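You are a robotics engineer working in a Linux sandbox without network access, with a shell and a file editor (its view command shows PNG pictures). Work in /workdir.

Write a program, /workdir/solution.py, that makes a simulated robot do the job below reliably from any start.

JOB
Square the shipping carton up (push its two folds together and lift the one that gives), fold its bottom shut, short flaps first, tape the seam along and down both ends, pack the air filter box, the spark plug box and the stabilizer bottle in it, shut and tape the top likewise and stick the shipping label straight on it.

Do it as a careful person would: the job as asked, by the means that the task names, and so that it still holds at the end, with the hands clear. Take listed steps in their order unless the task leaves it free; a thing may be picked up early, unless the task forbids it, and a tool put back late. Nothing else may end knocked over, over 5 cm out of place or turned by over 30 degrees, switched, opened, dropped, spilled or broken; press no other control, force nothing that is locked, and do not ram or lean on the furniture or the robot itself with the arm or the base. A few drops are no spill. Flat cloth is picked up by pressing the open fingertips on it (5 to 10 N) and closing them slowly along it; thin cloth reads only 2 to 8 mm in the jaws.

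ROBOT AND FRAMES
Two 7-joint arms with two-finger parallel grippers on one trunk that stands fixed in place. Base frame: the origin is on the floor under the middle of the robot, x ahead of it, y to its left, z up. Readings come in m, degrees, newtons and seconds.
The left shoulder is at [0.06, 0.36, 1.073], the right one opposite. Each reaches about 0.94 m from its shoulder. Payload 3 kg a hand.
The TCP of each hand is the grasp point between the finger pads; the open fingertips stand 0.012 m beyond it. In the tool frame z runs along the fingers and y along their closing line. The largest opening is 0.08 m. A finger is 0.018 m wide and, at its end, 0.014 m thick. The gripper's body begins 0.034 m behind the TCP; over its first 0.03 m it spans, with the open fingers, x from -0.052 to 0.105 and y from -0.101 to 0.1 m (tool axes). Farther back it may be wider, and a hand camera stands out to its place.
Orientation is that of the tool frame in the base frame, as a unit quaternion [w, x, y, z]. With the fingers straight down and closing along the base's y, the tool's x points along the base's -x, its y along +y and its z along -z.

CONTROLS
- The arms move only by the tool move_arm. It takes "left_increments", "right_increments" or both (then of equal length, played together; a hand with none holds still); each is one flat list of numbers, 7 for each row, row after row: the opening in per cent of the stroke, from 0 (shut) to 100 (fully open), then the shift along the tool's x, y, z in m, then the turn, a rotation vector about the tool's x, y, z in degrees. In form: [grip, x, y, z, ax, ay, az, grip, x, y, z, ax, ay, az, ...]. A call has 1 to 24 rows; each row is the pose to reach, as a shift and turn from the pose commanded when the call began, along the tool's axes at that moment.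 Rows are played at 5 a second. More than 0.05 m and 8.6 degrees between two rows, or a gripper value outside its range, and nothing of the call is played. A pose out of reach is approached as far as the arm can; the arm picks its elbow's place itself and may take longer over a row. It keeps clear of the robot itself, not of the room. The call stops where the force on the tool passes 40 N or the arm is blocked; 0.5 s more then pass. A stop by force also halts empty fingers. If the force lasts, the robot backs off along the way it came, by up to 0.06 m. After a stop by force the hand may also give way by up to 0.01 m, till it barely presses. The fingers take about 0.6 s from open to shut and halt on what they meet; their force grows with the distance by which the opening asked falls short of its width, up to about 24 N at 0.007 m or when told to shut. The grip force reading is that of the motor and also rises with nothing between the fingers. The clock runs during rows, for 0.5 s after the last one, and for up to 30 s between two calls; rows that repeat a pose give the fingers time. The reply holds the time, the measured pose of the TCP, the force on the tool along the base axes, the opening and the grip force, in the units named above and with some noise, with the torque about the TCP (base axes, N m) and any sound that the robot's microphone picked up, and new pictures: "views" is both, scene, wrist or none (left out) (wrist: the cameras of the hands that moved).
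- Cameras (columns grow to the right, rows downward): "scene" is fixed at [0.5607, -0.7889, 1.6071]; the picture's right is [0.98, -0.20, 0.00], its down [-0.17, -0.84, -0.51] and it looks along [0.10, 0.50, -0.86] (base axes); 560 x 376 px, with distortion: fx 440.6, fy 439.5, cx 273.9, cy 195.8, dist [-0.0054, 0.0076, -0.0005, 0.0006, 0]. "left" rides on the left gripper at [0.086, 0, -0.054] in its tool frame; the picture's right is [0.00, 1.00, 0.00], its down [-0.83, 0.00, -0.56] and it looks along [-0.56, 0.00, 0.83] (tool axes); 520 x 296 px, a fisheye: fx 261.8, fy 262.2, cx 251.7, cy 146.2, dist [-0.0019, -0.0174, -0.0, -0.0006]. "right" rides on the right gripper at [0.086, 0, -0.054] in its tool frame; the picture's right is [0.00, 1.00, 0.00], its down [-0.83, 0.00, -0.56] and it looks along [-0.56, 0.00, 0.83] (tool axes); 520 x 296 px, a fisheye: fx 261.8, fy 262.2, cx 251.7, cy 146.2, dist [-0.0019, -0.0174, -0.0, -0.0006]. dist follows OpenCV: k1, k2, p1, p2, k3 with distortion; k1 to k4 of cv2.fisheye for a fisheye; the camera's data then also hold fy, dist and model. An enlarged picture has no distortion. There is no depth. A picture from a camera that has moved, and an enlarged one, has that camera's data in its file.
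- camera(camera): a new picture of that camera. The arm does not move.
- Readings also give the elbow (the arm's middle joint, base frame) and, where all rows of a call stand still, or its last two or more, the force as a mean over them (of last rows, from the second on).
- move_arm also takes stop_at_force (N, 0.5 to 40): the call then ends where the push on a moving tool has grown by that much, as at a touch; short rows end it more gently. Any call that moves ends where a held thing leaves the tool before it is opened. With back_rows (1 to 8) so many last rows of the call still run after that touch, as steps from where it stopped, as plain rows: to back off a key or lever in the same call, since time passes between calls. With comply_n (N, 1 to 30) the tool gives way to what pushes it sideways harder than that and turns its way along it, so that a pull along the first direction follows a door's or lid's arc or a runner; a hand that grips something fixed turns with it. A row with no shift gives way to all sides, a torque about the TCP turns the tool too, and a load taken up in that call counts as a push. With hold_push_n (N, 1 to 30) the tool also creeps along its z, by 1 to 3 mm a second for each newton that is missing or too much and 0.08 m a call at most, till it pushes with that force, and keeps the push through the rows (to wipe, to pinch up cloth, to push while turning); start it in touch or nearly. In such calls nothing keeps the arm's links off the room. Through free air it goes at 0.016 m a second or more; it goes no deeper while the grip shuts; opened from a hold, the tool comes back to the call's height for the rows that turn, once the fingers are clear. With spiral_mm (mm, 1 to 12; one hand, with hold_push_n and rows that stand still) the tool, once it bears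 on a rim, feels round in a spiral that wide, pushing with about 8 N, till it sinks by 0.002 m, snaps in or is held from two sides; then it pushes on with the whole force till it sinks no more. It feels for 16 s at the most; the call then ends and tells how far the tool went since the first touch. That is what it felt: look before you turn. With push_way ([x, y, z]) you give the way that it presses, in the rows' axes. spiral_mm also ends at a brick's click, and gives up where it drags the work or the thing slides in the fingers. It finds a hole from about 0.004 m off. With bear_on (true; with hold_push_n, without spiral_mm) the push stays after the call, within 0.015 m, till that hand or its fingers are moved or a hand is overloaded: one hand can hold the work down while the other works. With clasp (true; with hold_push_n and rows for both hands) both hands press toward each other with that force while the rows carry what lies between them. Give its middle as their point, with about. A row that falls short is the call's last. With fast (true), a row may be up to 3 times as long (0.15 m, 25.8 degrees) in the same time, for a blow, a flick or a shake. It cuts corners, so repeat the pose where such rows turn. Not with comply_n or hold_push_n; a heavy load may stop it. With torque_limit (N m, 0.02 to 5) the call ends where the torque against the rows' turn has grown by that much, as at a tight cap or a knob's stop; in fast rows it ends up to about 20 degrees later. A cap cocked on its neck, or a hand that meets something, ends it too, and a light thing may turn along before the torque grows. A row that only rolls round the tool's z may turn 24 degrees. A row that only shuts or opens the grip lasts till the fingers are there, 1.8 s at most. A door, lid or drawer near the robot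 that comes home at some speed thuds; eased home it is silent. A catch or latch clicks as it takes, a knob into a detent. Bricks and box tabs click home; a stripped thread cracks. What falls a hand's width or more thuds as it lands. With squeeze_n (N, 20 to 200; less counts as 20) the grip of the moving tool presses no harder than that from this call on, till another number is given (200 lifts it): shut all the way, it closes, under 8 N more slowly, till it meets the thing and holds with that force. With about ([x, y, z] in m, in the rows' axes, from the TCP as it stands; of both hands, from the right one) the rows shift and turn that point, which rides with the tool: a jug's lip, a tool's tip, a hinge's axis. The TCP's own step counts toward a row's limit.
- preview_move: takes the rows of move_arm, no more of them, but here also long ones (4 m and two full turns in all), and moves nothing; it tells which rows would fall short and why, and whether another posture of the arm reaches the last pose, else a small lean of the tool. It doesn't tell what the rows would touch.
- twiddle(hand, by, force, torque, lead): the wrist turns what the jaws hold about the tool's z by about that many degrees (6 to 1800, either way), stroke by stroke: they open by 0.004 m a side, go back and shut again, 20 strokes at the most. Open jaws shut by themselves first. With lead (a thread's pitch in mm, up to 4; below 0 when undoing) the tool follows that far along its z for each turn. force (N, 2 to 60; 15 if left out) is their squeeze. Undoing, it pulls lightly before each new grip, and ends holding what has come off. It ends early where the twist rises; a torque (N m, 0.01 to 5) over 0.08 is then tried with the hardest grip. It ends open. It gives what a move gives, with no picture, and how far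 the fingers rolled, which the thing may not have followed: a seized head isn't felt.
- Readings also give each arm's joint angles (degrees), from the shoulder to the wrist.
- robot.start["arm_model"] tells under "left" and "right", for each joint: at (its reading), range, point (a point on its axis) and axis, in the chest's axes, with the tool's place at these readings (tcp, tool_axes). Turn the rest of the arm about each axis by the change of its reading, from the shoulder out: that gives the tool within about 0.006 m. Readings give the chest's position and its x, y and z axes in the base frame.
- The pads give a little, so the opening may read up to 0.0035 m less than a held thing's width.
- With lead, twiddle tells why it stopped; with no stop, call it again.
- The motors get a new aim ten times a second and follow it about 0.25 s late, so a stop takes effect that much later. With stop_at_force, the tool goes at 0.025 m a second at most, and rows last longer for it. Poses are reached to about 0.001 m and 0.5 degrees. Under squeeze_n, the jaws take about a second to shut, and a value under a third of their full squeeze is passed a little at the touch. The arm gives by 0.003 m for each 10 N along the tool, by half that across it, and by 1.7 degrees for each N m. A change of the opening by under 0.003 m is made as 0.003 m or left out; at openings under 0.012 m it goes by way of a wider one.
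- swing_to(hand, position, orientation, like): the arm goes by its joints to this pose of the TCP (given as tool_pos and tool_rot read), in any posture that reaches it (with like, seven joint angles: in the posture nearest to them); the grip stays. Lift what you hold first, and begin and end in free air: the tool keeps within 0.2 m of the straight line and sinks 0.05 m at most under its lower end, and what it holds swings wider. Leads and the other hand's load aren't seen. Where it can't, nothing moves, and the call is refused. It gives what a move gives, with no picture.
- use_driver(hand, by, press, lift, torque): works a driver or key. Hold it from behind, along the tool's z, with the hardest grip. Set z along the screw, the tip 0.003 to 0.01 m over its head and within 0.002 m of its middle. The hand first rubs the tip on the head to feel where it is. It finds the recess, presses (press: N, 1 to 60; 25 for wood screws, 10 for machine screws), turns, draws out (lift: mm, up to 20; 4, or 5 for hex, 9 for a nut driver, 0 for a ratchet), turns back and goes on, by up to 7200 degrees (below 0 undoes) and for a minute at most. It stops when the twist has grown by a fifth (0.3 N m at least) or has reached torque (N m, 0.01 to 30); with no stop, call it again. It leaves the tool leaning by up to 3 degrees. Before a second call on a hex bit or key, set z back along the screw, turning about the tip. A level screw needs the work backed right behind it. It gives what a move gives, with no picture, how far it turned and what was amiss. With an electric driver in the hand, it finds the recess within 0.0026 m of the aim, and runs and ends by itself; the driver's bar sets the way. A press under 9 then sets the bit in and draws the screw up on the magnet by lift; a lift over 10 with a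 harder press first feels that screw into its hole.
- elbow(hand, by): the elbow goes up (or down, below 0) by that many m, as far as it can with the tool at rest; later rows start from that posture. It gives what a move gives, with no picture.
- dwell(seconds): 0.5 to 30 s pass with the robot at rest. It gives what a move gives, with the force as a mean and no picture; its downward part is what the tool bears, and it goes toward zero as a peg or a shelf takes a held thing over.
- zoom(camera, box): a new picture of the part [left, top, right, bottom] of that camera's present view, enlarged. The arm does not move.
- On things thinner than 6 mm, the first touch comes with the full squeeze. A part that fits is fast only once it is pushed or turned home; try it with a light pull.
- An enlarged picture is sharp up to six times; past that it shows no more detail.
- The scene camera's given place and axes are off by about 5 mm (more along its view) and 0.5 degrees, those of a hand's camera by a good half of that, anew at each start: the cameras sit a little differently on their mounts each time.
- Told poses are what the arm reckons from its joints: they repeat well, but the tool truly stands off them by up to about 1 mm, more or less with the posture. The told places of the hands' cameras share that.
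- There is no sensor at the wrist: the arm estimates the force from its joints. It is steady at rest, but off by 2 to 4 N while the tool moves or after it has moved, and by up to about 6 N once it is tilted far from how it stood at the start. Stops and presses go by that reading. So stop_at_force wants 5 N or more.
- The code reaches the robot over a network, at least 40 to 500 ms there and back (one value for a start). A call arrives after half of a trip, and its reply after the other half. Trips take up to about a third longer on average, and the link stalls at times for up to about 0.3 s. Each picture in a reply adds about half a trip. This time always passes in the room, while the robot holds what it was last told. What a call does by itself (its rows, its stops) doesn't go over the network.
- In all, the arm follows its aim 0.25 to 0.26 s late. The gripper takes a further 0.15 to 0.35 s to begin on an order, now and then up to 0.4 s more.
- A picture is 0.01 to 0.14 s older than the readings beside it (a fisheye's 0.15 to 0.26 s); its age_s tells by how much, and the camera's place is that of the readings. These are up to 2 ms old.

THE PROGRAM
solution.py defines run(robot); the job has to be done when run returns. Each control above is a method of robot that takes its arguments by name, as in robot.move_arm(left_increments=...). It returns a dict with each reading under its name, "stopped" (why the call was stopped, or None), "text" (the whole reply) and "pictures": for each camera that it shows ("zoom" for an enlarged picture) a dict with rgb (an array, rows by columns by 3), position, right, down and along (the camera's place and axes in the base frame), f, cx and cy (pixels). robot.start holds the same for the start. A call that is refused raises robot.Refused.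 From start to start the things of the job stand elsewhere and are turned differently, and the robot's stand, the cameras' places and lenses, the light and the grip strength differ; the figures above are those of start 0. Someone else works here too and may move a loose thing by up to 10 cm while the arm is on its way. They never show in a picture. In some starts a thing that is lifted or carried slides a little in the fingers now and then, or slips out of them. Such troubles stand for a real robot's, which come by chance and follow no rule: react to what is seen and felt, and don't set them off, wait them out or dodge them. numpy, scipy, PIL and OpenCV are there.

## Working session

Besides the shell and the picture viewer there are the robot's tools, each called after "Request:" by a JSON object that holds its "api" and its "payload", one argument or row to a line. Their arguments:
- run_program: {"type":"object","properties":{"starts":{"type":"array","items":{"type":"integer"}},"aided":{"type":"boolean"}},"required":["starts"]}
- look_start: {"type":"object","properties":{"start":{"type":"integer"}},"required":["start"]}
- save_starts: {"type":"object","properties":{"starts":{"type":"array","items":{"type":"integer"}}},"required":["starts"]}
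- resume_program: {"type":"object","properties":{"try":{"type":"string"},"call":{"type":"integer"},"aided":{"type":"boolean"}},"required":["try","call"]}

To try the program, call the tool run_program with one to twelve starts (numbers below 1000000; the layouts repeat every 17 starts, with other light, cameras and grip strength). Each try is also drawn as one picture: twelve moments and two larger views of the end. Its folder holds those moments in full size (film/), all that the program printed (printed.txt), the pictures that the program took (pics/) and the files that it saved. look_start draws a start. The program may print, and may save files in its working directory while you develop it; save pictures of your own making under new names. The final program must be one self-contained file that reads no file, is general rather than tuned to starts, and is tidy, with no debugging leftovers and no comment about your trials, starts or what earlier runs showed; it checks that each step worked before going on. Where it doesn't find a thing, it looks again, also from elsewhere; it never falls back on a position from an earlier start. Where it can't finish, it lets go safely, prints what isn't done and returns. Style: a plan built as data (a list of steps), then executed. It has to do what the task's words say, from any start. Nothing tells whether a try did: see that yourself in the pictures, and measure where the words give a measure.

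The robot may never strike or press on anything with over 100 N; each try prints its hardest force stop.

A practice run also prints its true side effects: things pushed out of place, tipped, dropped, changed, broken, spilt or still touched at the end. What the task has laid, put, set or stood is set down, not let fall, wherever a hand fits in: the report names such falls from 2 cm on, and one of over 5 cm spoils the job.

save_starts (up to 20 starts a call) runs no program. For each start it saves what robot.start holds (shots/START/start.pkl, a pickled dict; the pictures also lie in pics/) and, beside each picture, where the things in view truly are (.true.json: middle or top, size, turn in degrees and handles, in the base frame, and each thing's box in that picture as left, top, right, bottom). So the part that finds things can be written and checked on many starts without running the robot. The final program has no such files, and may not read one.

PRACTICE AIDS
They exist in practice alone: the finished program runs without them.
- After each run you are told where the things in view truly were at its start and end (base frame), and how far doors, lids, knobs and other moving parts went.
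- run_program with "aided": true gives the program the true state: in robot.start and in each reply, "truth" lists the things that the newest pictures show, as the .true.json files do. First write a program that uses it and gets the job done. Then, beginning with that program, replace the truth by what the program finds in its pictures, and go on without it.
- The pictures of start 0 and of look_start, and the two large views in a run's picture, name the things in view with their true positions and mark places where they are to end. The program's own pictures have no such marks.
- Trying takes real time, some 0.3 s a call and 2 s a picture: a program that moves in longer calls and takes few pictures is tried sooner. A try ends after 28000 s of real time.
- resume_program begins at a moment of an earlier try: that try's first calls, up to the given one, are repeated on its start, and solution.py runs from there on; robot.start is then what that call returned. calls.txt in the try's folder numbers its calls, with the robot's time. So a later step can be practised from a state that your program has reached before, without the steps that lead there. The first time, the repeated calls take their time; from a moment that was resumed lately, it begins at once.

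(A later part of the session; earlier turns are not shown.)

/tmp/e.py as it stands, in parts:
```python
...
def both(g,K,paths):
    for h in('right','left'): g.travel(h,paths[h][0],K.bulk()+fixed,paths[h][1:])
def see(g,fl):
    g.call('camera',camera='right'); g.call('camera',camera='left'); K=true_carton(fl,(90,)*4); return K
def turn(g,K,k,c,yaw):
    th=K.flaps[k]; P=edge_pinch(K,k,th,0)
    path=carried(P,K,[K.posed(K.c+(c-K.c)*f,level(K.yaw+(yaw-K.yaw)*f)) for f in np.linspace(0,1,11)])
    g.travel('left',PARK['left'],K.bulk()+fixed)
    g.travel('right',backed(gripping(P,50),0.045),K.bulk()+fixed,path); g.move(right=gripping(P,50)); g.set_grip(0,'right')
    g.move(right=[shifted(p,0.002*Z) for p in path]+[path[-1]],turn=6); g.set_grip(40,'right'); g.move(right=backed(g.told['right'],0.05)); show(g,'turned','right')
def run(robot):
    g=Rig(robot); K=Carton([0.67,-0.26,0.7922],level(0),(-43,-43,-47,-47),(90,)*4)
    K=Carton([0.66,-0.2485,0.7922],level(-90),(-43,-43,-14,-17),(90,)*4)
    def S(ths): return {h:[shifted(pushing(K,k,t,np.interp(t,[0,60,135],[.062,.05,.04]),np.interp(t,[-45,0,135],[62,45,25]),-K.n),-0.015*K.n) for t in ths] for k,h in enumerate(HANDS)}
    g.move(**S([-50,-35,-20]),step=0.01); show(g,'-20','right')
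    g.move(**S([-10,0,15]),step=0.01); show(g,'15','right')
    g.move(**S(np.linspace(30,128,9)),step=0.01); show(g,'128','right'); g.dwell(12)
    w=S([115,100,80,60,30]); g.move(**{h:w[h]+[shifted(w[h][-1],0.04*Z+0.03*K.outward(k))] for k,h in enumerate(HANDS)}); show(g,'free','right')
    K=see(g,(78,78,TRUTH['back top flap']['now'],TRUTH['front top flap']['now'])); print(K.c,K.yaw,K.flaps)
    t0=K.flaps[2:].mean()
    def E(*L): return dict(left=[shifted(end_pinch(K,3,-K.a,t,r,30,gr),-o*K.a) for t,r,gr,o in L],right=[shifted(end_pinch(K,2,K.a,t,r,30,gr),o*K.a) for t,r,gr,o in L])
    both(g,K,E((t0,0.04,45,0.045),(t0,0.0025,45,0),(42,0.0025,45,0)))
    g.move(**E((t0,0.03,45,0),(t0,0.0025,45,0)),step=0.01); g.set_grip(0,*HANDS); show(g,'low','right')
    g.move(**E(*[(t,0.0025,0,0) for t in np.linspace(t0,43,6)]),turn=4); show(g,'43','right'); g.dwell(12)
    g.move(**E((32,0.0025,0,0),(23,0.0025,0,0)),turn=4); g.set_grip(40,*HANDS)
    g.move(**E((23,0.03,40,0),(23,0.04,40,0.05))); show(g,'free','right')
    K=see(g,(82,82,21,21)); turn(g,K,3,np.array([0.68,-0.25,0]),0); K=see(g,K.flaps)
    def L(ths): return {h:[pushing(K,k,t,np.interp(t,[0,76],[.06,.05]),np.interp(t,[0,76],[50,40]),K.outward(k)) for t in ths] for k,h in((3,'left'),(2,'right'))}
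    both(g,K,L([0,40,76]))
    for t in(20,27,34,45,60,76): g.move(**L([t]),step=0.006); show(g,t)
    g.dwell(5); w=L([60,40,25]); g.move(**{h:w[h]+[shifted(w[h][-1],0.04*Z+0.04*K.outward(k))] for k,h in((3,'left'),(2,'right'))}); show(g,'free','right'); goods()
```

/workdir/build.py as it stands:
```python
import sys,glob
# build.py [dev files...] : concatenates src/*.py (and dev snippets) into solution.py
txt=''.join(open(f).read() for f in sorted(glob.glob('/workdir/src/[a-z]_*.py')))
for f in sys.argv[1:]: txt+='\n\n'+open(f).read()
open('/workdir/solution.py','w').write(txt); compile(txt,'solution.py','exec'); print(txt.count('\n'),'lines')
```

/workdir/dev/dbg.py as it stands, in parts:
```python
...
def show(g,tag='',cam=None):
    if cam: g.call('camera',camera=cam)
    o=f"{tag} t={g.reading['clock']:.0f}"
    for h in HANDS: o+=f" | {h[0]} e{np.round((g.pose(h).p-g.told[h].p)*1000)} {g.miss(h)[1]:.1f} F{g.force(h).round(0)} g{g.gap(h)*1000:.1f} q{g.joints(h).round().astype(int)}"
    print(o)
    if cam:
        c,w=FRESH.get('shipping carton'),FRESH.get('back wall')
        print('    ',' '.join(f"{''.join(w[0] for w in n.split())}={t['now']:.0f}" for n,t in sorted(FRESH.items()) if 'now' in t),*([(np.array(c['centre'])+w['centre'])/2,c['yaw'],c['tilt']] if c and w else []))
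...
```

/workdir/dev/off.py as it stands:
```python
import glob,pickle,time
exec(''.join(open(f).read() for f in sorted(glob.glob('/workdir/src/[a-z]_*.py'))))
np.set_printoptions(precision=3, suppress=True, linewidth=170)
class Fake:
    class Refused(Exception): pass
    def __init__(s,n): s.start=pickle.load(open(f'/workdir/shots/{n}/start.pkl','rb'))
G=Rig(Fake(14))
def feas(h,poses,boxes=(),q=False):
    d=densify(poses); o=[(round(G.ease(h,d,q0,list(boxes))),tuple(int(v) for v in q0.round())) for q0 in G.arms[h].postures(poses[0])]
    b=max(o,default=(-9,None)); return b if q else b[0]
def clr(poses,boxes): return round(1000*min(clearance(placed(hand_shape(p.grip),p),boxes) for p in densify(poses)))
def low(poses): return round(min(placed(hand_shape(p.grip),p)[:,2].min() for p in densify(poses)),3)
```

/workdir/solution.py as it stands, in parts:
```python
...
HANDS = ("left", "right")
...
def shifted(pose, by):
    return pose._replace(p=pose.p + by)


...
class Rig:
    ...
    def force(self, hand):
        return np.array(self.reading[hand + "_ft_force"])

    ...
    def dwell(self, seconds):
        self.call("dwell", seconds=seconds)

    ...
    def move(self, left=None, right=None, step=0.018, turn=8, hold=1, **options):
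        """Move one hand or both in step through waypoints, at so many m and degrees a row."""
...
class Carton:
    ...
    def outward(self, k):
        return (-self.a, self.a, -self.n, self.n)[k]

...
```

```bash
cd /workdir; cut -c1-200 runs/057_start14/printed.txt | head -16; tail -1 runs/057_start14/calls.txt
```

```text
-20 t=572 | l e[ 1. -0. -0.] 0.1 F[0. 3. 0.] g80.0 q[ 46  44 -21  95  92  54 -34] | r e[ 0. -1. -0.] 0.3 F[ 1. -1. -0.] g79.8 q[  0  39 -24 103  63  82 -56]
     btf=-14 bw=90 fbf=90 ftf=-17 lbf=90 ltf=-21 lw=90 rbf=90 rtf=-21 rw=90 [ 0.66  -0.249  0.793] -90.0 90
15 t=574 | l e[1. 0. 1.] 0.3 F[3. 3. 1.] g80.0 q[ 52  46 -24  91  81  49 -21] | r e[-0. -0.  0.] 0.7 F[ 2. -2.  3.] g80.0 q[  8  33 -25 109  60  72 -51]
     bbf=90 btf=-14 bw=90 ftf=-17 lbf=90 ltf=15 lw=90 rbf=90 rtf=15 rw=90 [ 0.6595 -0.2485  0.792 ] -90.0 90
128 t=577 | l e[-0. -2.  1.] 0.2 F[-0. -2.  2.] g80.0 q[ 59  58 -30  79  67  47  -2] | r e[-0.  2.  0.] 0.7 F[1. 3. 3.] g80.0 q[ 19  36 -26 113  57  53 -47]
     btf=-14 bw=90 fbf=90 ftf=-17 lbf=90 ltf=125 lw=90 rbf=90 rtf=125 rw=90 [ 0.66  -0.248  0.792] -90.0 90
free t=592 | l e[ 1. -0.  0.] 0.2 F[-1.  2. -2.] g80.0 q[ 54  41 -27  94  76  50 -17] | r e[-1. -0.  0.] 0.1 F[1. 1. 2.] g80.0 q[  9  30 -27 109  55  72 -48]
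     bbf=90 btf=-14 bw=90 ftf=-17 lbf=90 ltf=75 lw=90 rbf=90 rtf=75 rw=90 [ 0.66  -0.248  0.792] -90.0 90
[ 0.66   -0.248   0.7922] -90.0 [ 78.   78.  -14.1 -16.9]
low t=606 | l e[ 0. -0.  0.] 0.3 F[-1.  1.  2.] g3.3 q[ 35  76 -18  41  86  67  90] | r e[-1.  0.  0.] 0.1 F[2. 0. 4.] g3.3 q[ 11  29 -27 125  78  78  11]
     bbf=90 btf=-16 bw=90 fbf=90 ftf=-16 lbf=90 ltf=76 lw=90 rbf=90 rtf=76 rw=90 [ 0.66   -0.2485  0.792 ] -90.0 90
43 t=610 | l e[ 1.  1. -1.] 2.0 F[4. 3. 0.] g3.4 q[ 45  59 -15  73 120  40   9] | r e[-0. -1.  0.] 2.4 F[-2. -1.  3.] g3.4 q[  7  46 -27  99  61 104  68]
     bbf=90 btf=40 bw=90 fbf=90 ftf=40 lbf=90 ltf=107 lw=90 rbf=90 rtf=106 rw=90 [ 0.66   -0.2485  0.7925] -90.0 90
free t=628 | l e[1. 0. 0.] 0.2 F[1. 2. 0.] g32.3 q[ 43  50 -18  83 104  49  34] | r e[ 0. -1. -0.] 0.5 F[2. 0. 3.] g32.4 q[  4  39 -29 102  61 100  54]
     btf=5 bw=90 fbf=90 ftf=5 lbf=90 ltf=75 lw=90 rbf=90 rtf=75 rw=90 [ 0.6635 -0.245   0.792 ] -86.0 90
   STOP stopped in row 1 (right hand): the force on the tool passed its limit at 51 N (the readings are from after the stop); the commanded pose is now the measured one 639.8
285 639.8 s move_arm
```

```bash
cd /workdir
sed -n '257,266p' runs/057_start14/calls.txt | tr '\n' ';'
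python3 - <<'E'
e=open('/tmp/e.py').read()
a=e.index("    g.move(**S([-50,-35,-20])"); b=e.index("    def L(ths)")
e=e[:a]+'''    g.move(**S([135]),step=0.01); show(g,'135','right'); g.dwell(15)
    w=S([115,100,80,60,30]); g.move(**{h:w[h]+[shifted(w[h][-1],0.04*Z+0.03*K.outward(k))] for k,h in enumerate(HANDS)}); show(g,'free','right')
    K=see(g,(80,80,-14,-17)); turn(g,K,2,np.array([0.68,-0.25,0]),0); K=see(g,K.flaps)
'''+e[b:]
e=e.replace("both(g,K,L([0,40,76]))","both(g,K,L([-28,0,40,84]))").replace("np.interp(t,[0,76],[50,40])","np.interp(t,[-30,0,76],[55,50,40])")
e=e.replace("for t in(20,27,34,45,60,76): g.move(**L([t]),step=0.006); show(g,t)","""g.move(**L([-15,0,12]),step=0.01)
    for t in(20,27,34,41,50,65,84):
        g.move(**L([t]),step=0.006); show(g,t,'right')
        if abs(g.force('left')[1])>24: return""")
open('/tmp/e.py','w').write(e)
E
python3 build.py dev/dbg.py /tmp/e.py
```

```text
257 571.6 s move_arm;258 571.7 s camera;259 573.5 s move_arm;260 573.6 s camera;261 576.8 s move_arm;262 576.9 s camera;263 589.5 s dwell;264 592.0 s move_arm;265 592.1 s camera;266 592.2 s camera;602 lines
```

Request:
{"api": "resume_program", "payload": {
  "try": "057_start14",
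  "call": 262,
  "aided": true
}}

```text
start 14: the program ran to its end; ended at 634 s after 28 calls; force stops 0; side effects: pk carton back top is still touched; pk carton front top is still touched; picture: runs/058_start14/film.png
truly, at the start (base frame, m): shipping carton middle [0.665, -0.193, 0.742], turned -93.0 degrees; air filter box middle [0.626, 0.103, 0.756], turned 55.0 degrees; shipping carton inside top [0.62, -0.191, 0.818], turned -93.0 degrees; spark plug box middle [0.751, 0.049, 0.753], turned 20.0 degrees; stabilizer bottle middle [0.834, 0.151, 0.779], turned 73.0 degrees; shipping label middle [0.865, 0.033, 0.815], turned -108.0 degrees; shipping carton back bottom flap middle [0.568, -0.338, 0.751], turned to 0.0 degrees (shut 90.0, open 0.0); shipping carton front bottom flap middle [0.576, -0.189, 0.742], turned to 0.0 degrees (shut 90.0, open 0.0); shipping carton left bottom flap middle [0.581, -0.154, 0.748], turned to 0.0 degrees (shut 90.0, open 0.0); shipping carton back wall middle [0.657, -0.343, 0.751], turned to 178.0 degrees (shut 90.0, open 0.0); shipping carton right bottom flap middle [0.571, -0.374, 0.744], turned to -0.0 degrees (shut 90.0, open 0.0); shipping carton left wall middle [0.666, -0.158, 0.748], turned to 2.0 degrees (shut 90.0, open 0.0); shipping carton right wall middle [0.655, -0.378, 0.744], turned to 2.0 degrees (shut 90.0, open 0.0); shipping carton back top flap middle [0.746, -0.347, 0.751], turned to 0.0 degrees (shut 90.0, open 0.0); shipping carton front top flap middle [0.753, -0.198, 0.742], turned to 0.0 degrees (shut 90.0, open 0.0); shipping carton left top flap middle [0.751, -0.162, 0.748], turned to 0.0 degrees (shut 90.0, open 0.0)
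truly, at the end (base frame, m): shipping carton middle [0.679, -0.176, 0.792], turned 0.0 degrees; shipping label middle [0.865, 0.033, 0.815], turned -108.0 degrees; shipping carton back top flap middle [0.679, -0.314, 0.878], turned to 24.1 degrees (shut 90.0, open 0.0); shipping carton front top flap middle [0.679, -0.191, 0.878], turned to 24.2 degrees (shut 90.0, open 0.0); shipping carton back wall middle [0.679, -0.329, 0.792], turned to 90.1 degrees (shut 90.0, open 0.0); shipping carton right top flap middle [0.753, -0.252, 0.844], turned to 82.7 degrees (shut 90.0, open 0.0); shipping carton left top flap middle [0.605, -0.252, 0.844], turned to 82.7 degrees (shut 90.0, open 0.0); shipping carton back bottom flap middle [0.679, -0.291, 0.742], turned to 90.0 degrees (shut 90.0, open 0.0); shipping carton left wall middle [0.567, -0.252, 0.792], turned to 89.9 degrees (shut 90.0, open 0.0); red tape gun middle [0.801, -0.516, 0.769], turned -15.0 degrees; label feeder middle [0.889, 0.025, 0.777], turned -108.0 degrees; carton leaflet middle [1.103, -0.222, 0.873], turned -93.0 degrees
truly, parts that move: shipping carton back bottom flap turns from 90 (shut) to 0 (open) degrees: 0 at the start, 0 to 90.1 on the way, 90 at the end; shipping carton front bottom flap turns from 90 (shut) to 0 (open) degrees: 0 at the start, 0 to 90.1 on the way, 90 at the end; shipping carton left bottom flap turns from 90 (shut) to 0 (open) degrees: 0 at the start, 0 to 89.7 on the way, 89.7 at the end; shipping carton back wall turns from 90 (shut) to 0 (open) degrees: 178 at the start, 90.1 to 178 on the way, 90.1 at the end; shipping carton right bottom flap turns from 90 (shut) to 0 (open) degrees: -0 at the start, -0 to 89.8 on the way, 89.7 at the end; shipping carton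 left wall turns from 90 (shut) to 0 (open) degrees: 2 at the start, 2 to 89.9 on the way, 89.9 at the end; shipping carton right wall turns from 90 (shut) to 0 (open) degrees: 2 at the start, 2 to 89.9 on the way, 89.9 at the end; shipping carton back top flap turns from 90 (shut) to 0 (open) degrees: 0 at the start, -14.1 to 24.1 on the way, 24.1 at the end
135 t=578 | l e[ 0. -1. -0.] 0.3 F[ 1. -4.  0.] g80.0 q[ 60  58 -30  80  66  47  -2] | r e[-0.  1. -0.] 0.1 F[1. 4. 2.] g80.0 q[ 20  37 -27 113  56  52 -46]
     btf=-14 bw=90 fbf=90 ftf=-17 ltf=133 lw=90 rbf=90 rtf=133 rw=90 [ 0.66  -0.248  0.792] -90.0 90
free t=596 | l e[ 0.  1. -0.] 0.3 F[1. 1. 1.] g80.0 q[ 54  41 -27  94  76  50 -17] | r e[-0. -1. -0.] 0.6 F[1. 0. 1.] g80.0 q[  9  29 -27 109  55  72 -48]
     bbf=90 btf=-14 bw=90 fbf=90 ftf=-17 ltf=81 lw=90 rbf=90 rtf=81 rw=90 [ 0.66  -0.248  0.792] -90.0 90
turned t=617 | l e[1. 1. 1.] 0.3 F[1. 1. 0.] g80.0 q[ 69 -20 -45 132 -16  63  33] | r e[ 0. -2.  0.] 0.4 F[1. 1. 1.] g32.3 q[  0  20  -3 109  19  52 -14]
     bbf=90 btf=-14 bw=90 ftf=-17 lbf=90 ltf=81 lw=90 rbf=90 rtf=80 rw=90 [ 0.6795 -0.2515  0.792 ] 0.0 90
20 t=630 | l e[ 1.  3. -1.] 0.3 F[0. 6. 1.] g80.0 q[  53   56  -27   72   83   53 -101] | r e[ 1. -4.  1.] 0.3 F[ 1. -5.  3.] g79.6 q[ -22   32   16  106   45   61 -127]
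     bbf=90 btf=17 bw=90 ftf=17 ltf=81 lw=90 rtf=81 rw=90 [ 0.679  -0.2525  0.792 ] 0.0 90
27 t=632 | l e[3. 7. 2.] 0.4 F[ 0. 14.  3.] g80.0 q[  53   56  -27   70   82   53 -100] | r e[ 2. -9.  2.] 0.4 F[ -0. -14.   6.] g79.6 q[ -22   32   16  106   45   60 -126]
     btf=19 bw=90 ftf=19 ltf=81 lw=90 rtf=81 rw=90 [ 0.679  -0.2525  0.792 ] 0.0 90
34 t=633 | l e[ 5. 11.  4.] 0.2 F[ 1. 21.  8.] g80.0 q[ 53  57 -27  69  81  53 -99] | r e[  2. -13.   4.] 0.6 F[ -0. -20.   9.] g79.6 q[ -21   32   15  106   44   59 -126]
     bbf=90 btf=21 bw=90 ftf=21 ltf=82 lw=90 rtf=82 rw=90 [ 0.679  -0.2525  0.792 ] 0.0 90
41 t=634 | l e[ 8. 15.  6.] 0.1 F[ 2. 28. 12.] g80.0 q[ 53  58 -28  67  80  54 -97] | r e[  3. -18.   6.] 0.6 F[  0. -26.  12.] g79.6 q[ -20   31   15  106   44   58 -125]
     bbf=90 btf=24 bw=90 ftf=24 ltf=83 lw=90 rtf=83 rw=90 [ 0.679  -0.2525  0.792 ] 0.0 90
```

```bash
cd /workdir; cut -c1-160 runs/058_start14/printed.txt | head -12; tail -1 runs/058_start14/calls.txt
```

```text
135 t=578 | l e[ 0. -1. -0.] 0.3 F[ 1. -4.  0.] g80.0 q[ 60  58 -30  80  66  47  -2] | r e[-0.  1. -0.] 0.1 F[1. 4. 2.] g80.0 q[ 20  37 -27 113  56  52 -46]
     btf=-14 bw=90 fbf=90 ftf=-17 ltf=133 lw=90 rbf=90 rtf=133 rw=90 [ 0.66  -0.248  0.792] -90.0 90
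free t=596 | l e[ 0.  1. -0.] 0.3 F[1. 1. 1.] g80.0 q[ 54  41 -27  94  76  50 -17] | r e[-0. -1. -0.] 0.6 F[1. 0. 1.] g80.0 q[  9  29 -27 109  55  72 -48]
     bbf=90 btf=-14 bw=90 fbf=90 ftf=-17 ltf=81 lw=90 rbf=90 rtf=81 rw=90 [ 0.66  -0.248  0.792] -90.0 90
turned t=617 | l e[1. 1. 1.] 0.3 F[1. 1. 0.] g80.0 q[ 69 -20 -45 132 -16  63  33] | r e[ 0. -2.  0.] 0.4 F[1. 1. 1.] g32.3 q[  0  20  -3 109  19  52 -14]
     bbf=90 btf=-14 bw=90 ftf=-17 lbf=90 ltf=81 lw=90 rbf=90 rtf=80 rw=90 [ 0.6795 -0.2515  0.792 ] 0.0 90
20 t=630 | l e[ 1.  3. -1.] 0.3 F[0. 6. 1.] g80.0 q[  53   56  -27   72   83   53 -101] | r e[ 1. -4.  1.] 0.3 F[ 1. -5.  3.] g79.6 q[ -22   32   16  106   45  
     bbf=90 btf=17 bw=90 ftf=17 ltf=81 lw=90 rtf=81 rw=90 [ 0.679  -0.2525  0.792 ] 0.0 90
27 t=632 | l e[3. 7. 2.] 0.4 F[ 0. 14.  3.] g80.0 q[  53   56  -27   70   82   53 -100] | r e[ 2. -9.  2.] 0.4 F[ -0. -14.   6.] g79.6 q[ -22   32   16  106   4
     btf=19 bw=90 ftf=19 ltf=81 lw=90 rtf=81 rw=90 [ 0.679  -0.2525  0.792 ] 0.0 90
34 t=633 | l e[ 5. 11.  4.] 0.2 F[ 1. 21.  8.] g80.0 q[ 53  57 -27  69  81  53 -99] | r e[  2. -13.   4.] 0.6 F[ -0. -20.   9.] g79.6 q[ -21   32   15  106   44
     bbf=90 btf=21 bw=90 ftf=21 ltf=82 lw=90 rtf=82 rw=90 [ 0.679  -0.2525  0.792 ] 0.0 90
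290 634.1 s camera
```

```bash
cd /workdir/runs; for r in 040 041 043 044; do echo "## $r"; sed -n '3,$p' $r*/solution.py; done; for r in 041 043 044; do echo "## $r"; cut -c1-170 $r*/printed.txt | grep -v '^ *$' | head -24; done
```

```text
## 040
def run(robot):
    b=Bot(robot); b.grip={'left':45,'right':0}
    a=X; n=Y; t=-a; c=np.array([0.7015,-0.249,0.866]); top=c+0.0538*Z; gr=gun_grasp(0,w=0.004)
    b.cmd['left']=straddle(c,a,0.07,90,35,.018,0.005)[:2]
    b.move(left=straddle(c,a,0.07,90,35,.018,0.008),hold=2); b.rep('press'); b.brief('left')
    top=top-0.001*Y
    g=lambda s,h,be,d=0: gun_pose(top+s*t+h*Z+d*n,t,be,gr)
    for w in(g(-0.02,0.05,-30,-0.2),g(-0.14,0.03,-15,-0.1),g(-0.14,0.03,-10)):
        b.move(right=w,hold=1); b.brief('right'); print(b.q('right'))
    b.move(right=g(-0.14,-0.045,-10),step=0.02,hold=2,views='both'); b.brief('right','ready'); print(b.fresh.get('red tape gun'),b.q('right'))
    f0=b.force('right')
    for s in(-0.126,-0.123,-0.120,-0.117,-0.114,-0.111):
        b.move(right=g(s,-0.045,-10),step=0.003,hold=2); b.brief('right',f's {s}',f0)
        if (b.force('right')-f0)[0]>5: break
    print('S',s)
    for h in(-0.035,-0.02,-0.008):
        b.move(right=g(s,h,-10),step=0.003,hold=2); b.brief('right',f'h {h}',f0)
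    b.look(top-0.11*t,0.08,b.cam('scene')); b.rep()
## 041
def run(robot):
    b=Bot(robot); b.grip={'left':45,'right':0}
    a=X; n=Y; t=-a; c=np.array([0.7015,-0.249,0.866]); top=c+0.0538*Z; gr=gun_grasp(0,w=0.004)
    b.cmd['left']=straddle(c,a,0.07,90,35,.018,0.008)[:2]
    top=top-0.001*Y
    g=lambda s,h,be,d=0: gun_pose(top+s*t+h*Z+d*n,t,be,gr)
    b.cmd['right']=g(-0.114,-0.008,-10)[:2]; f0=np.array([1.6,-0.5,-1.2])
    for s,h in((-0.114,0.002),(-0.108,0.007),(-0.100,0.009),(-0.09,0.009),(-0.08,0.008),(-0.05,0.008),(-0.02,0.008),(0.0,0.008)):
        b.move(right=g(s,h,-10),step=0.004,hold=2); b.brief('right',f'{s} {h}',f0)
    b.rep(); b.brief('left'); print(b.q('right'))
    for k in(0.003,0.0,-0.005,-0.012,-0.03):
        b.move(left=straddle(c,a,0.07,90,35,.018,k),step=0.004,hold=2,views='wrist'); b.rep(k)
    b.look(top-0.05*t,0.1,b.cam('scene')); b.rep()
## 043
def run(robot):
    b=Bot(robot); b.grip={'left':100,'right':0}
    a=X; n=Y; t=-a; c=np.array([0.7015,-0.2495,0.8665]); top=c+0.0522*Z; gr=gun_grasp(0,w=0.004)
    r=lambda s,phi,be,N,h=0: roll_pose(top,t,s,phi,be,N,gr,h); f0=np.array([1.6,-0.5,-1.2])
    g=lambda s,h,be: gun_pose(top+s*t+(h+0.002)*Z,t,be,gr)
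    b.cmd['right']=r(0.100,0,-15,7)[:2]; b.cmd['left']=side_hold(top,a,0.02,0.008)[:2]
    b.move(left=side_hold(top,a,0.02,0.014),step=0.004,hold=2); b.brief('left')
    for w,tag in((r(0.107,0,-15,6),'107'),(g(0.118,0.010,-25),'a'),(g(0.129,0.006,-45),'b'),(g(0.131,-0.014,-60),'c'),(r(0.1133,90,-60,0,-0.014),'0N'),(r(0.1133,90,-60,3,-0.014),'3N'),(r(0.1133,90,-60,6,-0.014),'6N'),(r(0.1133,90,-60,6,-0.03),'h30'),(r(0.1133,90,-60,6,-0.05),'h50')):
        b.move(right=w,step=0.006,turn=3,hold=2); b.brief('right',tag,f0)
    b.rep(); b.brief('left'); print(b.q('right')); b.cam('left')
    for be in(-52,-46,-42,-38,-34,-30):
        b.move(right=r(0.1133,90,be,3,-0.05),step=0.006,turn=2,hold=2); b.brief('right',f'be {be}',f0)
    b.cam('left'); b.rep()
## 044
def run(robot):
    b=Bot(robot); b.grip={'left':100,'right':0}
    a=X; n=Y; t=-a; c=np.array([0.703,-0.250,0.8665]); top=c+0.0522*Z; gr=gun_grasp(0,w=0.004)
    g=lambda s,h,be,d=0: gun_pose(top+s*t+(h+0.002)*Z+d*n,t,be,gr)
    G=rot(Z,1); g0=np.array([0.797,-0.508,0.769]); P,R=g0+G@gr[0],G@gr[1]
    b.move(right=[g(0.15,-0.04,-45),g(0.15,0.04,-45)],step=0.02,hold=1); b.brief('right')
    b.move(left=[side_hold(top,a,0.02,-0.03),sh(side_hold(top,a,0.06,-0.15),0.08*Y)],hold=2,views='wrist')
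    b.move(right=[g(0.05,0.06,-35,-0.2),(P+[-0.05,-0.03,0.36],R),(P+0.03*Z,R)],hold=1); b.brief('right'); print(b.q('right'))
    b.move(right=(P+0.001*Z,R),step=0.01,hold=1); b.brief('right')
    b.move(right=[(P+0.001*Z,R,70)]*4+[(P+0.15*Z,R,70)],hold=1); print(b.fresh.get('red tape gun'))
    b.move(right=(np.array([0.55,-0.25,1.10]),DOWN,100),hold=3,views='both'); b.lookat('right',top,0.15)
    b.move(right=(np.array([0.45,-0.25,0.95]),rot(Y,-30)@DOWN,100),hold=3,views='wrist'); b.lookat('right',top+0.11*t,0.08)
    b.move(right=(np.array([0.45,-0.50,1.1]),DOWN,100),hold=3); b.look(top,0.15,b.cam('scene')); b.rep()
## 041
-0.114 0.002 e [-0.3  0.  -1.3] [-0.3 -0.5 -0.2] F [2.3 0.5 1.4] T [ 0.   -0.09  0.38] g 22.1 
   ** heard: rip
-0.108 0.007 e [-0.3 -0.4 -1.2] [-0.3 -0.6 -0.1] F [2.9 1.  1.5] T [-0.15 -0.19  0.37] g 22.1 
-0.1 0.009 e [-0.6  0.   0.7] [-0.2 -0.2 -0.1] F [1.4 0.7 5.9] T [0.06 0.16 0.55] g 22.1 
-0.09 0.009 e [-0.3  1.1  0.7] [-0.2 -0.1 -0. ] F [1.5 0.7 7.3] T [-0.11  0.18  0.51] g 22.1 
   ** heard: rip
-0.08 0.008 e [-0.5  0.   1.4] [-0.2 -0.3 -0. ] F [2.1 0.5 8.4] T [-0.12  0.01  0.51] g 22.1 
   ** heard: rip
-0.05 0.008 e [-0.1  0.4  1.4] [-0.1 -0.3 -0.1] F [1.3 0.6 9.8] T [-0.09 -0.08  0.45] g 22.1 
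   ** heard: rip
-0.02 0.008 e [-0.4  0.7  1.4] [-0.1 -0.3  0.1] F [1.6 0.8 9.1] T [-0.14  0.12  0.58] g 22.1 
   ** heard: rip
0.0 0.008 e [-0.5  0.4  1.5] [-0.1 -0.3 -0.1] F [1.1 1.2 9.7] T [ 0.11 -0.13  0.46] g 22.1 
 t=206.6 | l [ 0.6315 -0.2505  0.9335] e7/0 F[1.3 1.6 9. ] g35.5 | r [ 0.706  -0.2536  1.117 ] e2/0 F[2.7 0.7 8.5] g22.1
    bbf=90 bw=90 fbf=90 ftf=1 lbf=90 ltf=0 lw=90 rbf=90 rw=90 [0.701, -0.327, 0.866] 0.0 90 bw [0.702, -0.174, 0.866]
 e [-0.3 -1.5  6.5] [-0.3 -0.   0.1] F [1.3 1.6 9. ] T [-0.22 -0.04 -0.09] g 35.5 
[-22.9  28.4  16.   96.9  78.8  93.   45.6]
0.003 t=208.0 | l [ 0.6316 -0.2496  0.9338] e2/0 F[ 2.2 -0.1  1.8] g35.8 | r [ 0.706  -0.2533  1.117 ] e2/0 F[1.7 1.3 8.6] g22.1
    bbf=90 bw=90 fbf=90 ftf=1 lbf=90 ltf=0 lw=90 rbf=90 [0.701, -0.326, 0.866] 0.0 90 bw [0.702, -0.173, 0.866]
0.0 t=209.2 | l [ 0.6321 -0.249   0.9348] e0/0 F[ 2.   1.2 -1.1] g36.2 | r [ 0.7061 -0.2534  1.117 ] e2/0 F[1.8 1.1 8.7] g22.1
    bbf=90 bw=90 fbf=90 ftf=1 lbf=90 ltf=0 lw=90 rbf=90 [0.701, -0.326, 0.866] 0.0 90 bw [0.702, -0.173, 0.866]
-0.005 t=210.6 | l [ 0.6319 -0.2487  0.94  ] e0/0 F[ 1.   1.4 -1.1] g36.2 | r [ 0.7061 -0.2534  1.117 ] e2/0 F[1.8 1.1 8.8] g22.1
    bbf=90 bw=90 fbf=90 ftf=1 lbf=90 ltf=0 lw=90 rbf=90 [0.701, -0.326, 0.866] 0.0 90 bw [0.702, -0.173, 0.866]
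-0.012 t=212.0 | l [ 0.6319 -0.2486  0.947 ] e0/0 F[ 2.3  1.  -1.3] g36.2 | r [ 0.7061 -0.2534  1.117 ] e2/0 F[1.8 1.1 8.9] g22.1
## 043
 e [ 2.3 -0.  13.6] [-0.6 -0.1 -0.1] F [ 2.4  2.1 22.3] T [-0.16  0.51  0.05] g 79.6 
107 e [-0.6  0.1  0.4] [-0.2  0.1  0.1] F [0.9 0.8 6.9] T [0.03 0.12 0.59] g 22.1 
a e [-0.3 -0.4 -1.9] [-0.3 -0.1  0.3] F [ 0.2  0.1 -1.4] T [0.05 0.34 0.49] g 22.1 
b e [-0.3 -0.7 -1.3] [-0.3  0.   0.3] F [0.3 0.5 1.2] T [-0.29  0.52  0.46] g 22.1 
c e [-0.6 -1.  -1.5] [-0.2  0.2  0. ] F [1.1 0.2 0.9] T [-0.33  0.46  0.56] g 22.1 
   ** heard: rip
0N e [-2.1 -0.7 -1.5] [-0.4  1.   0.1] F [-4.5  0.9  0.9] T [-0.16  1.02  0.46] g 21.9 
3N e [-2.9 -0.3 -1.7] [-0.3  1.3  0.1] F [-6.6  0.5  1.5] T [-0.15  1.16  0.42] g 22.1 
6N e [-3.4 -0.9 -1.8] [-0.3  1.5  0.3] F [-7.2  0.1  0.8] T [-0.17  1.16  0.36] g 22.2 
   ** heard: rip
h30 e [-3.  -0.7 -1.3] [-0.3  1.3  0.2] F [-8.2 -0.4  2.8] T [-0.22  1.    0.43] g 22.2 
   ** heard: rip
h50 e [-2.8 -0.6 -1. ] [-0.3  1.3  0.2] F [-8.9  0.2  4.5] T [-0.33  1.    0.55] g 22.3 
 t=245.5 | l [ 0.6839 -0.1925  0.9334] e14/1 F[ 1.8  2.5 22.6] g79.6 | r [ 0.4408 -0.2541  0.9985] e3/1 F[-7.3 -0.3  3.3] g22.3
    bbf=90 bw=90 fbf=90 ftf=1 lbf=90 ltf=0 lw=90 rw=90 [0.703, -0.327, 0.866] 0.0 90 bw [0.702, -0.173, 0.866]
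 e [ 2.4 -0.3 13.6] [-0.6 -0.1 -0.2] F [ 1.8  2.5 22.6] T [-0.1   0.45 -0.01] g 79.6 
[-28.    4.8  11.6 148.   74.6  96.5 -32.1]
be -52 e [-1.3 -1.3 -1.5] [-0.4  0.8  0.3] F [-3.  1. -2.] T [0.04 0.86 0.44] g 22.3 
be -46 e [-1.8 -1.3 -2. ] [-0.2  0.8  0.2] F [-3.4  0.7  0.3] T [-0.06  0.91  0.46] g 22.3 
   ** heard: snap
be -42 e [-1.9 -1.1 -1.7] [-0.3  1.   0.3] F [-5.  -0.5  0.5] T [-0.4   1.17  0.39] g 22.3 
be -38 e [-1.8 -0.6 -1.4] [-0.2  1.3  0.3] F [-6.  -0.5  0.3] T [-0.36  1.12  0.52] g 22.5 
be -34 e [-2.4 -0.5 -1.5] [-0.4  1.3  0.2] F [-6.7  0.   1.2] T [-0.16  1.02  0.34] g 22.6 
be -30 e [-2.4 -0.9 -1.1] [-0.2  1.1  0.2] F [-7.3  0.2  2.8] T [-0.19  1.1   0.38] g 22.9 
## 044
 e [ 0.4 -0.4 -0.3] [ 0.2 -0.8 -0.2] F [ 1.6  0.2 -2.6] T [0.02 0.42 0.42] g 22.3 
 e [ 4.  -1.1  4.1] [ 0.  -0.9 -0.3] F [ 1.2  0.9 -2.9] T [-0.13  0.31  0.16] g 22.1 
[-13.8  49.1   0.6  84.4  -0.4  45.6 -13.8]
 e [ 4.5 -1.5  3.8] [ 0.  -0.9 -0.3] F [ 1.  -0.4 -4.2] T [0.06 0.27 0.38] g 22.1 
{'name': 'red tape gun', 'centre': [0.801, -0.509, 0.769], 'size': [0.307, 0.125, 0.058], 'yaw': 1.0, 'tilt': 0, 'foot_top_z': [0.74, 0.798], 'handles': [[0.708, -0.527, 
 t=275.2 | l [ 0.6413 -0.1147  1.0711] e13/1 F[0.4 2.4 0.2] g79.6 | r [ 0.4502 -0.5002  1.0991] e1/1 F[0.1 1.1 0.7] g80.0
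    bbf=90 btf=1 bw=90 fbf=90 ftf=1 lbf=90 ltf=0 lw=90 rbf=90 rw=90 [0.702, -0.327, 0.866] 0.0 90 bw [0.702, -0.173, 0.866]
```

```bash
cd /workdir/runs; for r in 039 042; do echo "## $r"; sed -n '3,$p' $r*/solution.py; done; for r in 039 040 042; do echo "## $r"; cut -c1-150 $r*/printed.txt | grep -v '^ *$' | head -22; done; sed -n '3,$p' 045*/solution.py;  sed -n '3,$p' 046*/solution.py
```

```text
## 039
def run(robot):
    b=Bot(robot); b.grip={'left':100,'right':100}
    a=X; n=Y; t=-a; c=np.array([0.7015,-0.249,0.866]); top=c+0.0538*Z
    G=rot(Z,1); g0=np.array([0.797,-0.508,0.769]); gr=gun_grasp(0,w=0.004); P,R=g0+G@gr[0],G@gr[1]
    b.move(right=[(b.cmd['right'][0]+[0,-0.08,0.0],None,70),(P+0.15*Z,R,70)]); print(b.q('right'))
    b.move(right=(P,R,70),hold=1); b.move(right=(P,R,0),hold=4); b.show('grip')
    b.move(right=(P+0.03*Z,R,0),step=0.01,hold=1); b.show('lift'); print(b.fresh.get('red tape gun'))
    W=[straddle(c,a,0.07,th,35,h,p) for th,h,p in[(25,.04,0),(40,.04,0),(50,.036,0),(60,.03,0),(75,.022,0),(90,.018,0),(90,.018,0.005)]]
    b.move(right=(P+[-0.05,-0.03,0.36],R,0),hold=1)
    b.swing('left',W[0][0]+0.05*Z,W[0][1],like=[50,48,0,62,-35,52,70]); b.show('swing'); print(b.q('left'))
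    b.move(left=W[0],hold=2)
    b.move(left=W[1:4],step=0.006,hold=1,views='wrist'); b.rep('60')
    b.move(left=W[4:],step=0.004,hold=2,views='wrist'); b.rep('90')
    g=lambda s,h,be,d=0: gun_pose(top+s*t+h*Z+d*n,t,be,gr)
    w=g(-0.14,0.05,-12,-0.06)
    b.swing('right',w[0],w[1],like=[-26,70,44,47,49,84,65]); b.show('swing'); print(b.q('right'))
    b.move(right=[g(-0.14,0.05,-10),g(-0.14,-0.045,-10)],step=0.02,hold=2,views='both'); b.rep('ready'); print(b.fresh.get('red tape gun'),b.q('right'))
    f0=b.force('right')
    for s in(-0.126,-0.123,-0.120,-0.117,-0.114,-0.111):
        b.move(right=g(s,-0.045,-10),step=0.003,hold=2); b.brief('right',f's {s}',f0)
        if (b.force('right')-f0)[0]>5: break
    print('S',s)
    for h in(-0.035,-0.02,-0.008):
        b.move(right=g(s,h,-10),step=0.003,hold=2); b.brief('right',f'h {h}',f0)
    b.look(top-0.11*t,0.08,b.cam('scene')); b.rep()
## 042
def run(robot):
    b=Bot(robot); b.grip={'left':45,'right':0}
    a=X; n=Y; t=-a; c=np.array([0.7015,-0.2495,0.8665]); top=c+0.0522*Z; gr=gun_grasp(0,w=0.004)
    b.cmd['right']=gun_pose(np.array([0.7015,-0.25,0.9278]),t,-10,gr)[:2]; f0=np.array([1.6,-0.5,-1.2])
    print(b.last['right_grasp_force'],b.last['left_grasp_force'])
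    p,R=b.cmd['left']
    b.move(left=[(p+0.08*Y+0.02*Z,R,100),sh(side_hold(top,a,0.02,-0.05),0.08*Y),side_hold(top,a,0.02,-0.01)],hold=1); b.brief('left'); print(b.q('left'))
    b.move(left=side_hold(top,a,0.02,0.008),step=0.004,hold=2,views='both'); b.brief('left'); b.rep()
    r=lambda s,phi,be,N,h=0: roll_pose(top,t,s,phi,be,N,gr,h)
    for w,tag in((r(0.06,0,-10,8),'60'),(r(0.100,0,-15,7),'100'),(r(0.107,10,-20,6),'10'),(r(0.107,30,-30,6),'30'),(r(0.1133,35,-33,6,-0.004),'35'),(r(0.1133,60,-48,6,-0.004),'60'),(r(0.1133,90,-62,6,-0.004),'90'),(r(0.1133,90,-62,6,-0.025),'h25'),(r(0.1133,90,-62,6,-0.05),'h50')):
        b.move(right=w,step=0.006,turn=3,hold=2); b.brief('right',tag,f0)
    b.rep(); b.brief('left'); print(b.q('right')); b.lookat('left',top+0.1133*t-0.03*Z,0.08)
    for be in(-52,-46,-42,-38,-34,-30):
        b.move(right=r(0.1133,90,be,4,-0.05),step=0.006,turn=2,hold=2); b.brief('right',f'be {be}',f0)
    sc=b.cam('scene'); b.look(top+0.1*t,0.1,sc); b.rep()
## 039
[-13.1  38.5  -0.2  84.3  -0.2  57.2 -13.8]
grip t=154.1 | l [ 0.7001 -0.1417  1.0265] e0/0 F[-0.4  1.6  1.4] g80.0 | r [ 0.7561 -0.5251  0.7734] e1/0 F[-0.3  0.2  2.7] g22.1
lift t=155.5 | l [ 0.7002 -0.1418  1.0264] e0/0 F[-0.5  1.5  1.6] g80.0 | r [ 0.7559 -0.5249  0.8025] e1/1 F[ 1.8  0.6 -4.1] g22.1
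{'name': 'red tape gun', 'centre': [0.797, -0.507, 0.798], 'size': [0.307, 0.125, 0.058], 'yaw': 1.0, 'tilt': 1, 'foot_top_z': [0.767, 0.828], 'handle
swing t=161.8 | l [ 0.6322 -0.2492  1.0644] e0/0 F[ 1.6  1.1 -0.2] g80.0 | r [ 0.7074 -0.5541  1.1335] e1/0 F[ 1.   0.8 -4.6] g22.1
[ 51.9  46.1  -1.   59.  -31.7  55.6  65. ]
60 t=166.7 | l [ 0.6319 -0.2495  0.9649] e3/0 F[1.3 2.6 3.5] g61.3 | r [ 0.7074 -0.554   1.1336] e1/0 F[ 1.1  0.8 -4.5] g22.1
    bbf=56 bw=90 fbf=56 ftf=1 lbf=88 ltf=0 lw=90 rbf=88 rw=90 [0.701, -0.327, 0.866] 0.0 90 bw [0.702, -0.173, 0.866]
90 t=169.7 | l [ 0.6315 -0.2503  0.9369] e7/0 F[2.8 0.7 9.1] g35.2 | r [ 0.7073 -0.5539  1.1337] e1/0 F[ 1.3  0.3 -4.7] g22.1
    bbf=87 bw=90 fbf=87 ftf=1 lbf=90 ltf=0 lw=90 rbf=90 rtf=-0 [0.701, -0.327, 0.866] 0.0 90 bw [0.702, -0.174, 0.866]
Traceback (most recent call last):
  File "solution.py", line 18, in run
    b.swing('right',w[0],w[1],like=[-26,70,44,47,49,84,65]); b.show('swing'); print(b.q('right'))
    ~~~~~~~^^^^^^^^^^^^^^^^^^^^^^^^^^^^^^^^^^^^^^^^^^^^^^^^
  File "/workdir/dev/lib.py", line 116, in swing
    r=s.take(s.r.swing_to(hand=h,position=[float(v) for v in p],orientation=R2q(R),**kw)); s.cmd[h]=(np.array(p,float),R) if not r['stopped'] else s.p
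             ~~~~~~~~~~~~^^^^^^^^^^^^^^^^^^^^^^^^^^^^^^^^^^^^^^^^^^^^^^^^^^^^^^^^^^^^^^^
## 040
press t=170.9 | l [ 0.6316 -0.2504  0.934 ] e7/0 F[1.8 1.  8.3] g35.1 | r [ 0.7074 -0.5538  1.1335] e0/0 F[ 1.3  0.2 -4.6] g22.1
    bbf=90 bw=90 fbf=90 ftf=1 lbf=90 ltf=0 lw=90 [0.701, -0.327, 0.866] 0.0 90 bw [0.702, -0.174, 0.866]
 e [-0.2 -1.4  7. ] [-0.3 -0.2  0.1] F [1.8 1.  8.3] T [-0.13 -0.17  0.12] g 35.1 
 e [ 0.3 -0.7 -0.9] [-0.2  0.1  0.3] F [ 1.8 -0.4 -2.2] T [0.04 0.45 0.39] g 22.1 
[-37.2  30.8   9.7  88.   71.  112.9  29. ]
 e [ 0.2  0.  -1.3] [-0.2  0.1  0.1] F [ 1.8  0.6 -1.1] T [-0.04  0.19  0.47] g 22.1 
[-21.2  64.7  14.5  35.8  74.3 102.6  65.3]
 e [-0.2  0.4 -2. ] [-0.3 -0.1 -0.1] F [ 3.  -2.5 -0.9] T [-0.24  0.27  0.47] g 22.1 
[-14.5  60.6  16.1  43.   74.6  93.2  67.6]
ready e [-0.3  0.  -2.1] [-0.4  0.2  0. ] F [ 1.6 -0.5 -1.2] T [-0.14  0.3   0.72] g 22.1 
{'name': 'red tape gun', 'centre': [0.87, -0.25, 1.022], 'size': [0.307, 0.125, 0.058], 'yaw': -2.0, 'tilt': 90, 'foot_top_z': [0.86, 1.184], 'handles
s -0.126 e [ 0.1 -0.7 -1.7] [-0.3  0.2 -0.1] F [ 0.7  0.2 -0.1] T [-0.13  0.3   0.58] g 22.1 
s -0.123 e [ 0.1 -0.2 -1.8] [-0.3  0.1 -0.1] F [0.5 0.5 0.1] T [-0.15  0.23  0.43] g 22.1 
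s -0.12 e [ 0.2 -0.2 -1.7] [-0.4 -0.4 -0.2] F [ 2.1 -0.5  0.3] T [-0.31  0.06  0.4 ] g 22.1 
   ** heard: rip
s -0.117 e [ 0.4 -0.3 -1.8] [-0.3 -1.2 -0.2] F [ 3.8 -0.2  0.6] T [-0.31 -0.52  0.32] g 22.1 
s -0.114 e [ 0.6 -0.6 -1.5] [-0.3 -1.5 -0.2] F [ 5.5 -0.3  0.3] T [-0.14 -0.66  0.38] g 22.1 
S -0.114
   ** heard: rip
h -0.035 e [ 0.5 -0.5 -1.8] [-0.4 -1.4 -0.2] F [ 5.6 -0.5 -1.8] T [-0.17 -0.63  0.56] g 22.1 
   ** heard: rip
h -0.02 e [ 1.  -0.6 -1.9] [-0.4 -1.3 -0.2] F [ 3.6  0.  -0.2] T [-0.13 -0.55  0.15] g 22.1 
## 042
32.1 0.0
 e [ 0.5 -0.4  0.3] [-0.  -0.  -0.3] F [0.8 2.3 1.3] T [-0.17  0.29  0.2 ] g 79.6 
[ -1.1  72.5  63.7  71.5 -29.1  36.  -50.2]
 e [ 1.4 -0.2  7.6] [-0.4 -0.  -0.3] F [ 2.   2.2 14.1] T [-0.11  0.45 -0.05] g 79.6 
 t=220.4 | l [ 0.6829 -0.1924  0.9334] e8/0 F[ 2.   2.2 14.1] g79.6 | r [ 0.7059 -0.2536  1.1168] e1/0 F[1.6 0.  8.7] g22.1
    bbf=90 btf=1 bw=90 fbf=90 ftf=1 lbf=90 ltf=0 lw=90 rbf=90 [0.701, -0.327, 0.866] 0.0 90 bw [0.702, -0.173, 0.866]
   ** heard: rip, rip
60 e [0.  0.6 1.4] [-0.1 -0.3  0.1] F [ 1.6  0.5 10.6] T [-0.06 -0.01  0.59] g 22.1 
   ** heard: rip, rip
100 e [-0.3 -0.1  0.6] [-0.2 -0.1  0.1] F [1.7 0.6 8.6] T [-0.03 -0.13  0.63] g 22.1 
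10 e [-0.8 -0.5 -0.3] [-0.1 -0.3  0.1] F [1.2 0.2 7.8] T [-0.1   0.06  0.52] g 22.1 
30 e [-0.3 -0.5 -0.6] [-0.2 -0.2  0. ] F [1.9 0.8 7.2] T [-0.05 -0.16  0.73] g 21.9 
35 e [-1.9 -0.7 -0.9] [-0.3  0.8  0.2] F [-5.7  0.5  9.2] T [-0.25  0.61  0.26] g 22.1 
60 e [-1.5 -0.7 -1. ] [-0.2  0.5  0.3] F [-4.5  0.5  7.8] T [-0.13  0.49  0.32] g 21.9 
90 e [-1.  -0.9 -0.8] [-0.3 -0.3  0.3] F [-2.6  1.7  5.2] T [-0.16  0.13  0.55] g 21.9 
h25 e [-2.3 -0.7  2. ] [-0.1 -2.2  0.4] F [-9.2 -1.1 15.8] T [-0.42 -0.89  0.55] g 23.2 
h50 e [-3.4 -0.6  1.5] [ 0.1 -2.5  0.5] F [-10.8  -0.5  15.1] T [-0.06 -1.19  0.6 ] g 26.6 
 t=241.0 | l [ 0.6825 -0.1924  0.9334] e8/0 F[ 1.4  2.4 13.6] g79.6 | r [ 0.4356 -0.2541  0.9959] e4/3 F[-9.2 -1.  13.9] g26.6
    bbf=90 btf=1 bw=90 fbf=90 ftf=0 lbf=90 ltf=0 lw=90 rbf=90 [0.724, -0.324, 0.866] 2.0 90 bw [0.719, -0.17, 0.866]
 e [ 1.  -0.2  7.6] [-0.4 -0.  -0.3] F [ 1.4  2.4 13.6] T [-0.17  0.38  0.05] g 79.6 
[-28.3   5.   11.7 148.5  74.2  96.8 -38.6]
be -52 e [-3.3 -1.2  2.4] [ 0.  -2.4  0.3] F [-10.5  -0.5  16.2] T [-0.02 -1.25  0.57] g 27.4 
def run(robot):
    b=Bot(robot); b.grip={'left':100,'right':100}
    c=np.array([0.702,-0.25,0.8665]); M0=np.column_stack([X,-Y,-Z]); M1=rot(Y,90)@M0
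    c1=np.array([0.67,-0.25,0.853]); pa=cpath(c,M0,c1,M1,n=14)
    (PL,RL),(PR,RR)=clasp(c,Y,-0.055*X+0.012*Z,rot(Y,-40)@Z,sq=0.005)
    L=held(pa,PL,RL,50); R=held(pa,PR,RR,50)
    b.move(left=[sh(L[0],0.04*Y+0.14*Z),sh(L[0],0.02*Y)],right=[sh(R[0],-0.04*Y+0.14*Z),sh(R[0],-0.02*Y)],hold=1); b.show('pre'); print(b.q('left'),b.q('right'))
    b.move(left=L[0],right=R[0],step=0.006,hold=2,views='both'); b.rep('clasp')
    b.move(left=L[1],right=R[1],step=0.006,hold=2,views='both'); b.rep('lift')
    b.move(left=L[2:9],right=R[2:9],step=0.01,turn=4,hold=0,views='both'); b.rep('half')
    b.move(left=L[9:],right=R[9:],step=0.006,turn=4,hold=2,views='both'); b.rep('down'); print(b.q('left'),b.q('right'))
    b.move(left=[sh(L[-1],0.02*Y),sh(L[-1],0.08*Y+0.05*Z)],right=[sh(R[-1],-0.02*Y),sh(R[-1],-0.15*Y+0.1*Z)],step=0.02,hold=1,views='both'); b.rep('free')
    b.move(right=(np.array([0.5,-0.55,1.1]),DOWN,100))
    p=35; z=X*cs(p)[0]-Z*cs(p)[1]; Rp=aim(z,Z); P=c1+[-0.1265+0.013,0.0767,0.06]
    M2=rot(Z,90)@rot(Y,90)@M1; pb=cpath(c1,M1,np.array([0.66,-0.25,0.79]),M2,n=14); W=held(pb,P,Rp,0)
    b.move(left=[(P+[-0.08,0.12,0.08],rot(Z,-45)@Rp,60),(P-0.05*z,Rp,60)],hold=2,views='wrist'); b.brief('left'); print(b.q('left'))
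    b.move(left=(P,Rp,60),step=0.02,hold=1); b.move(left=(P,Rp,0),hold=4,views='both'); b.rep('pinch')
    for k in(1,5,9,13):
        b.move(left=W[k:k+4],step=0.02,turn=5,hold=1,views='both'); b.rep(k)
    b.move(left=[(W[-1][0],W[-1][1],50)]*3+[(W[-1][0]-0.06*W[-1][1][:,2],W[-1][1],50)],hold=2,views='both'); b.rep('free'); print(b.q('left'))
def run(robot):
    b=Bot(robot); b.grip={'left':50,'right':100}
    M0=np.column_stack([X,-Y,-Z]); M1=rot(Y,90)@M0; c1=np.array([0.671,-0.25,0.853])
    p=35; z=X*cs(p)[0]-Z*cs(p)[1]; Rp=aim(z,Z); P=c1+[-0.1265+0.013,0.0767,0.06]
    M2=rot(Z,90)@rot(Y,90)@M1; pb=cpath(c1,M1,np.array([0.66,-0.25,0.79]),M2,n=14); W=held(pb,P,Rp,0)
    b.move(left=(b.cmd['left'][0]+[-0.05,0.1,0.1],None,60))
    b.swing('left',P+[-0.07,0.08,0.10],Rp,like=[50,38,0,100,-80,40,-60]); b.show('swing'); print(b.q('left'))
    b.move(left=(P-0.05*z,Rp,60),hold=2,views='wrist'); b.brief('left'); print(b.q('left'))
    b.move(left=(P,Rp,60),step=0.02,hold=1); b.move(left=(P,Rp,0),hold=4,views='both'); b.rep('pinch')
    for k in(1,5,9,13):
        b.move(left=W[k:k+4],step=0.02,turn=5,hold=1,views='both'); b.rep(k)
    b.move(left=[(W[-1][0],W[-1][1],50)]*3+[(W[-1][0]-0.06*W[-1][1][:,2],W[-1][1],50)],hold=2,views='both'); b.rep('free'); print(b.q('left'))
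```

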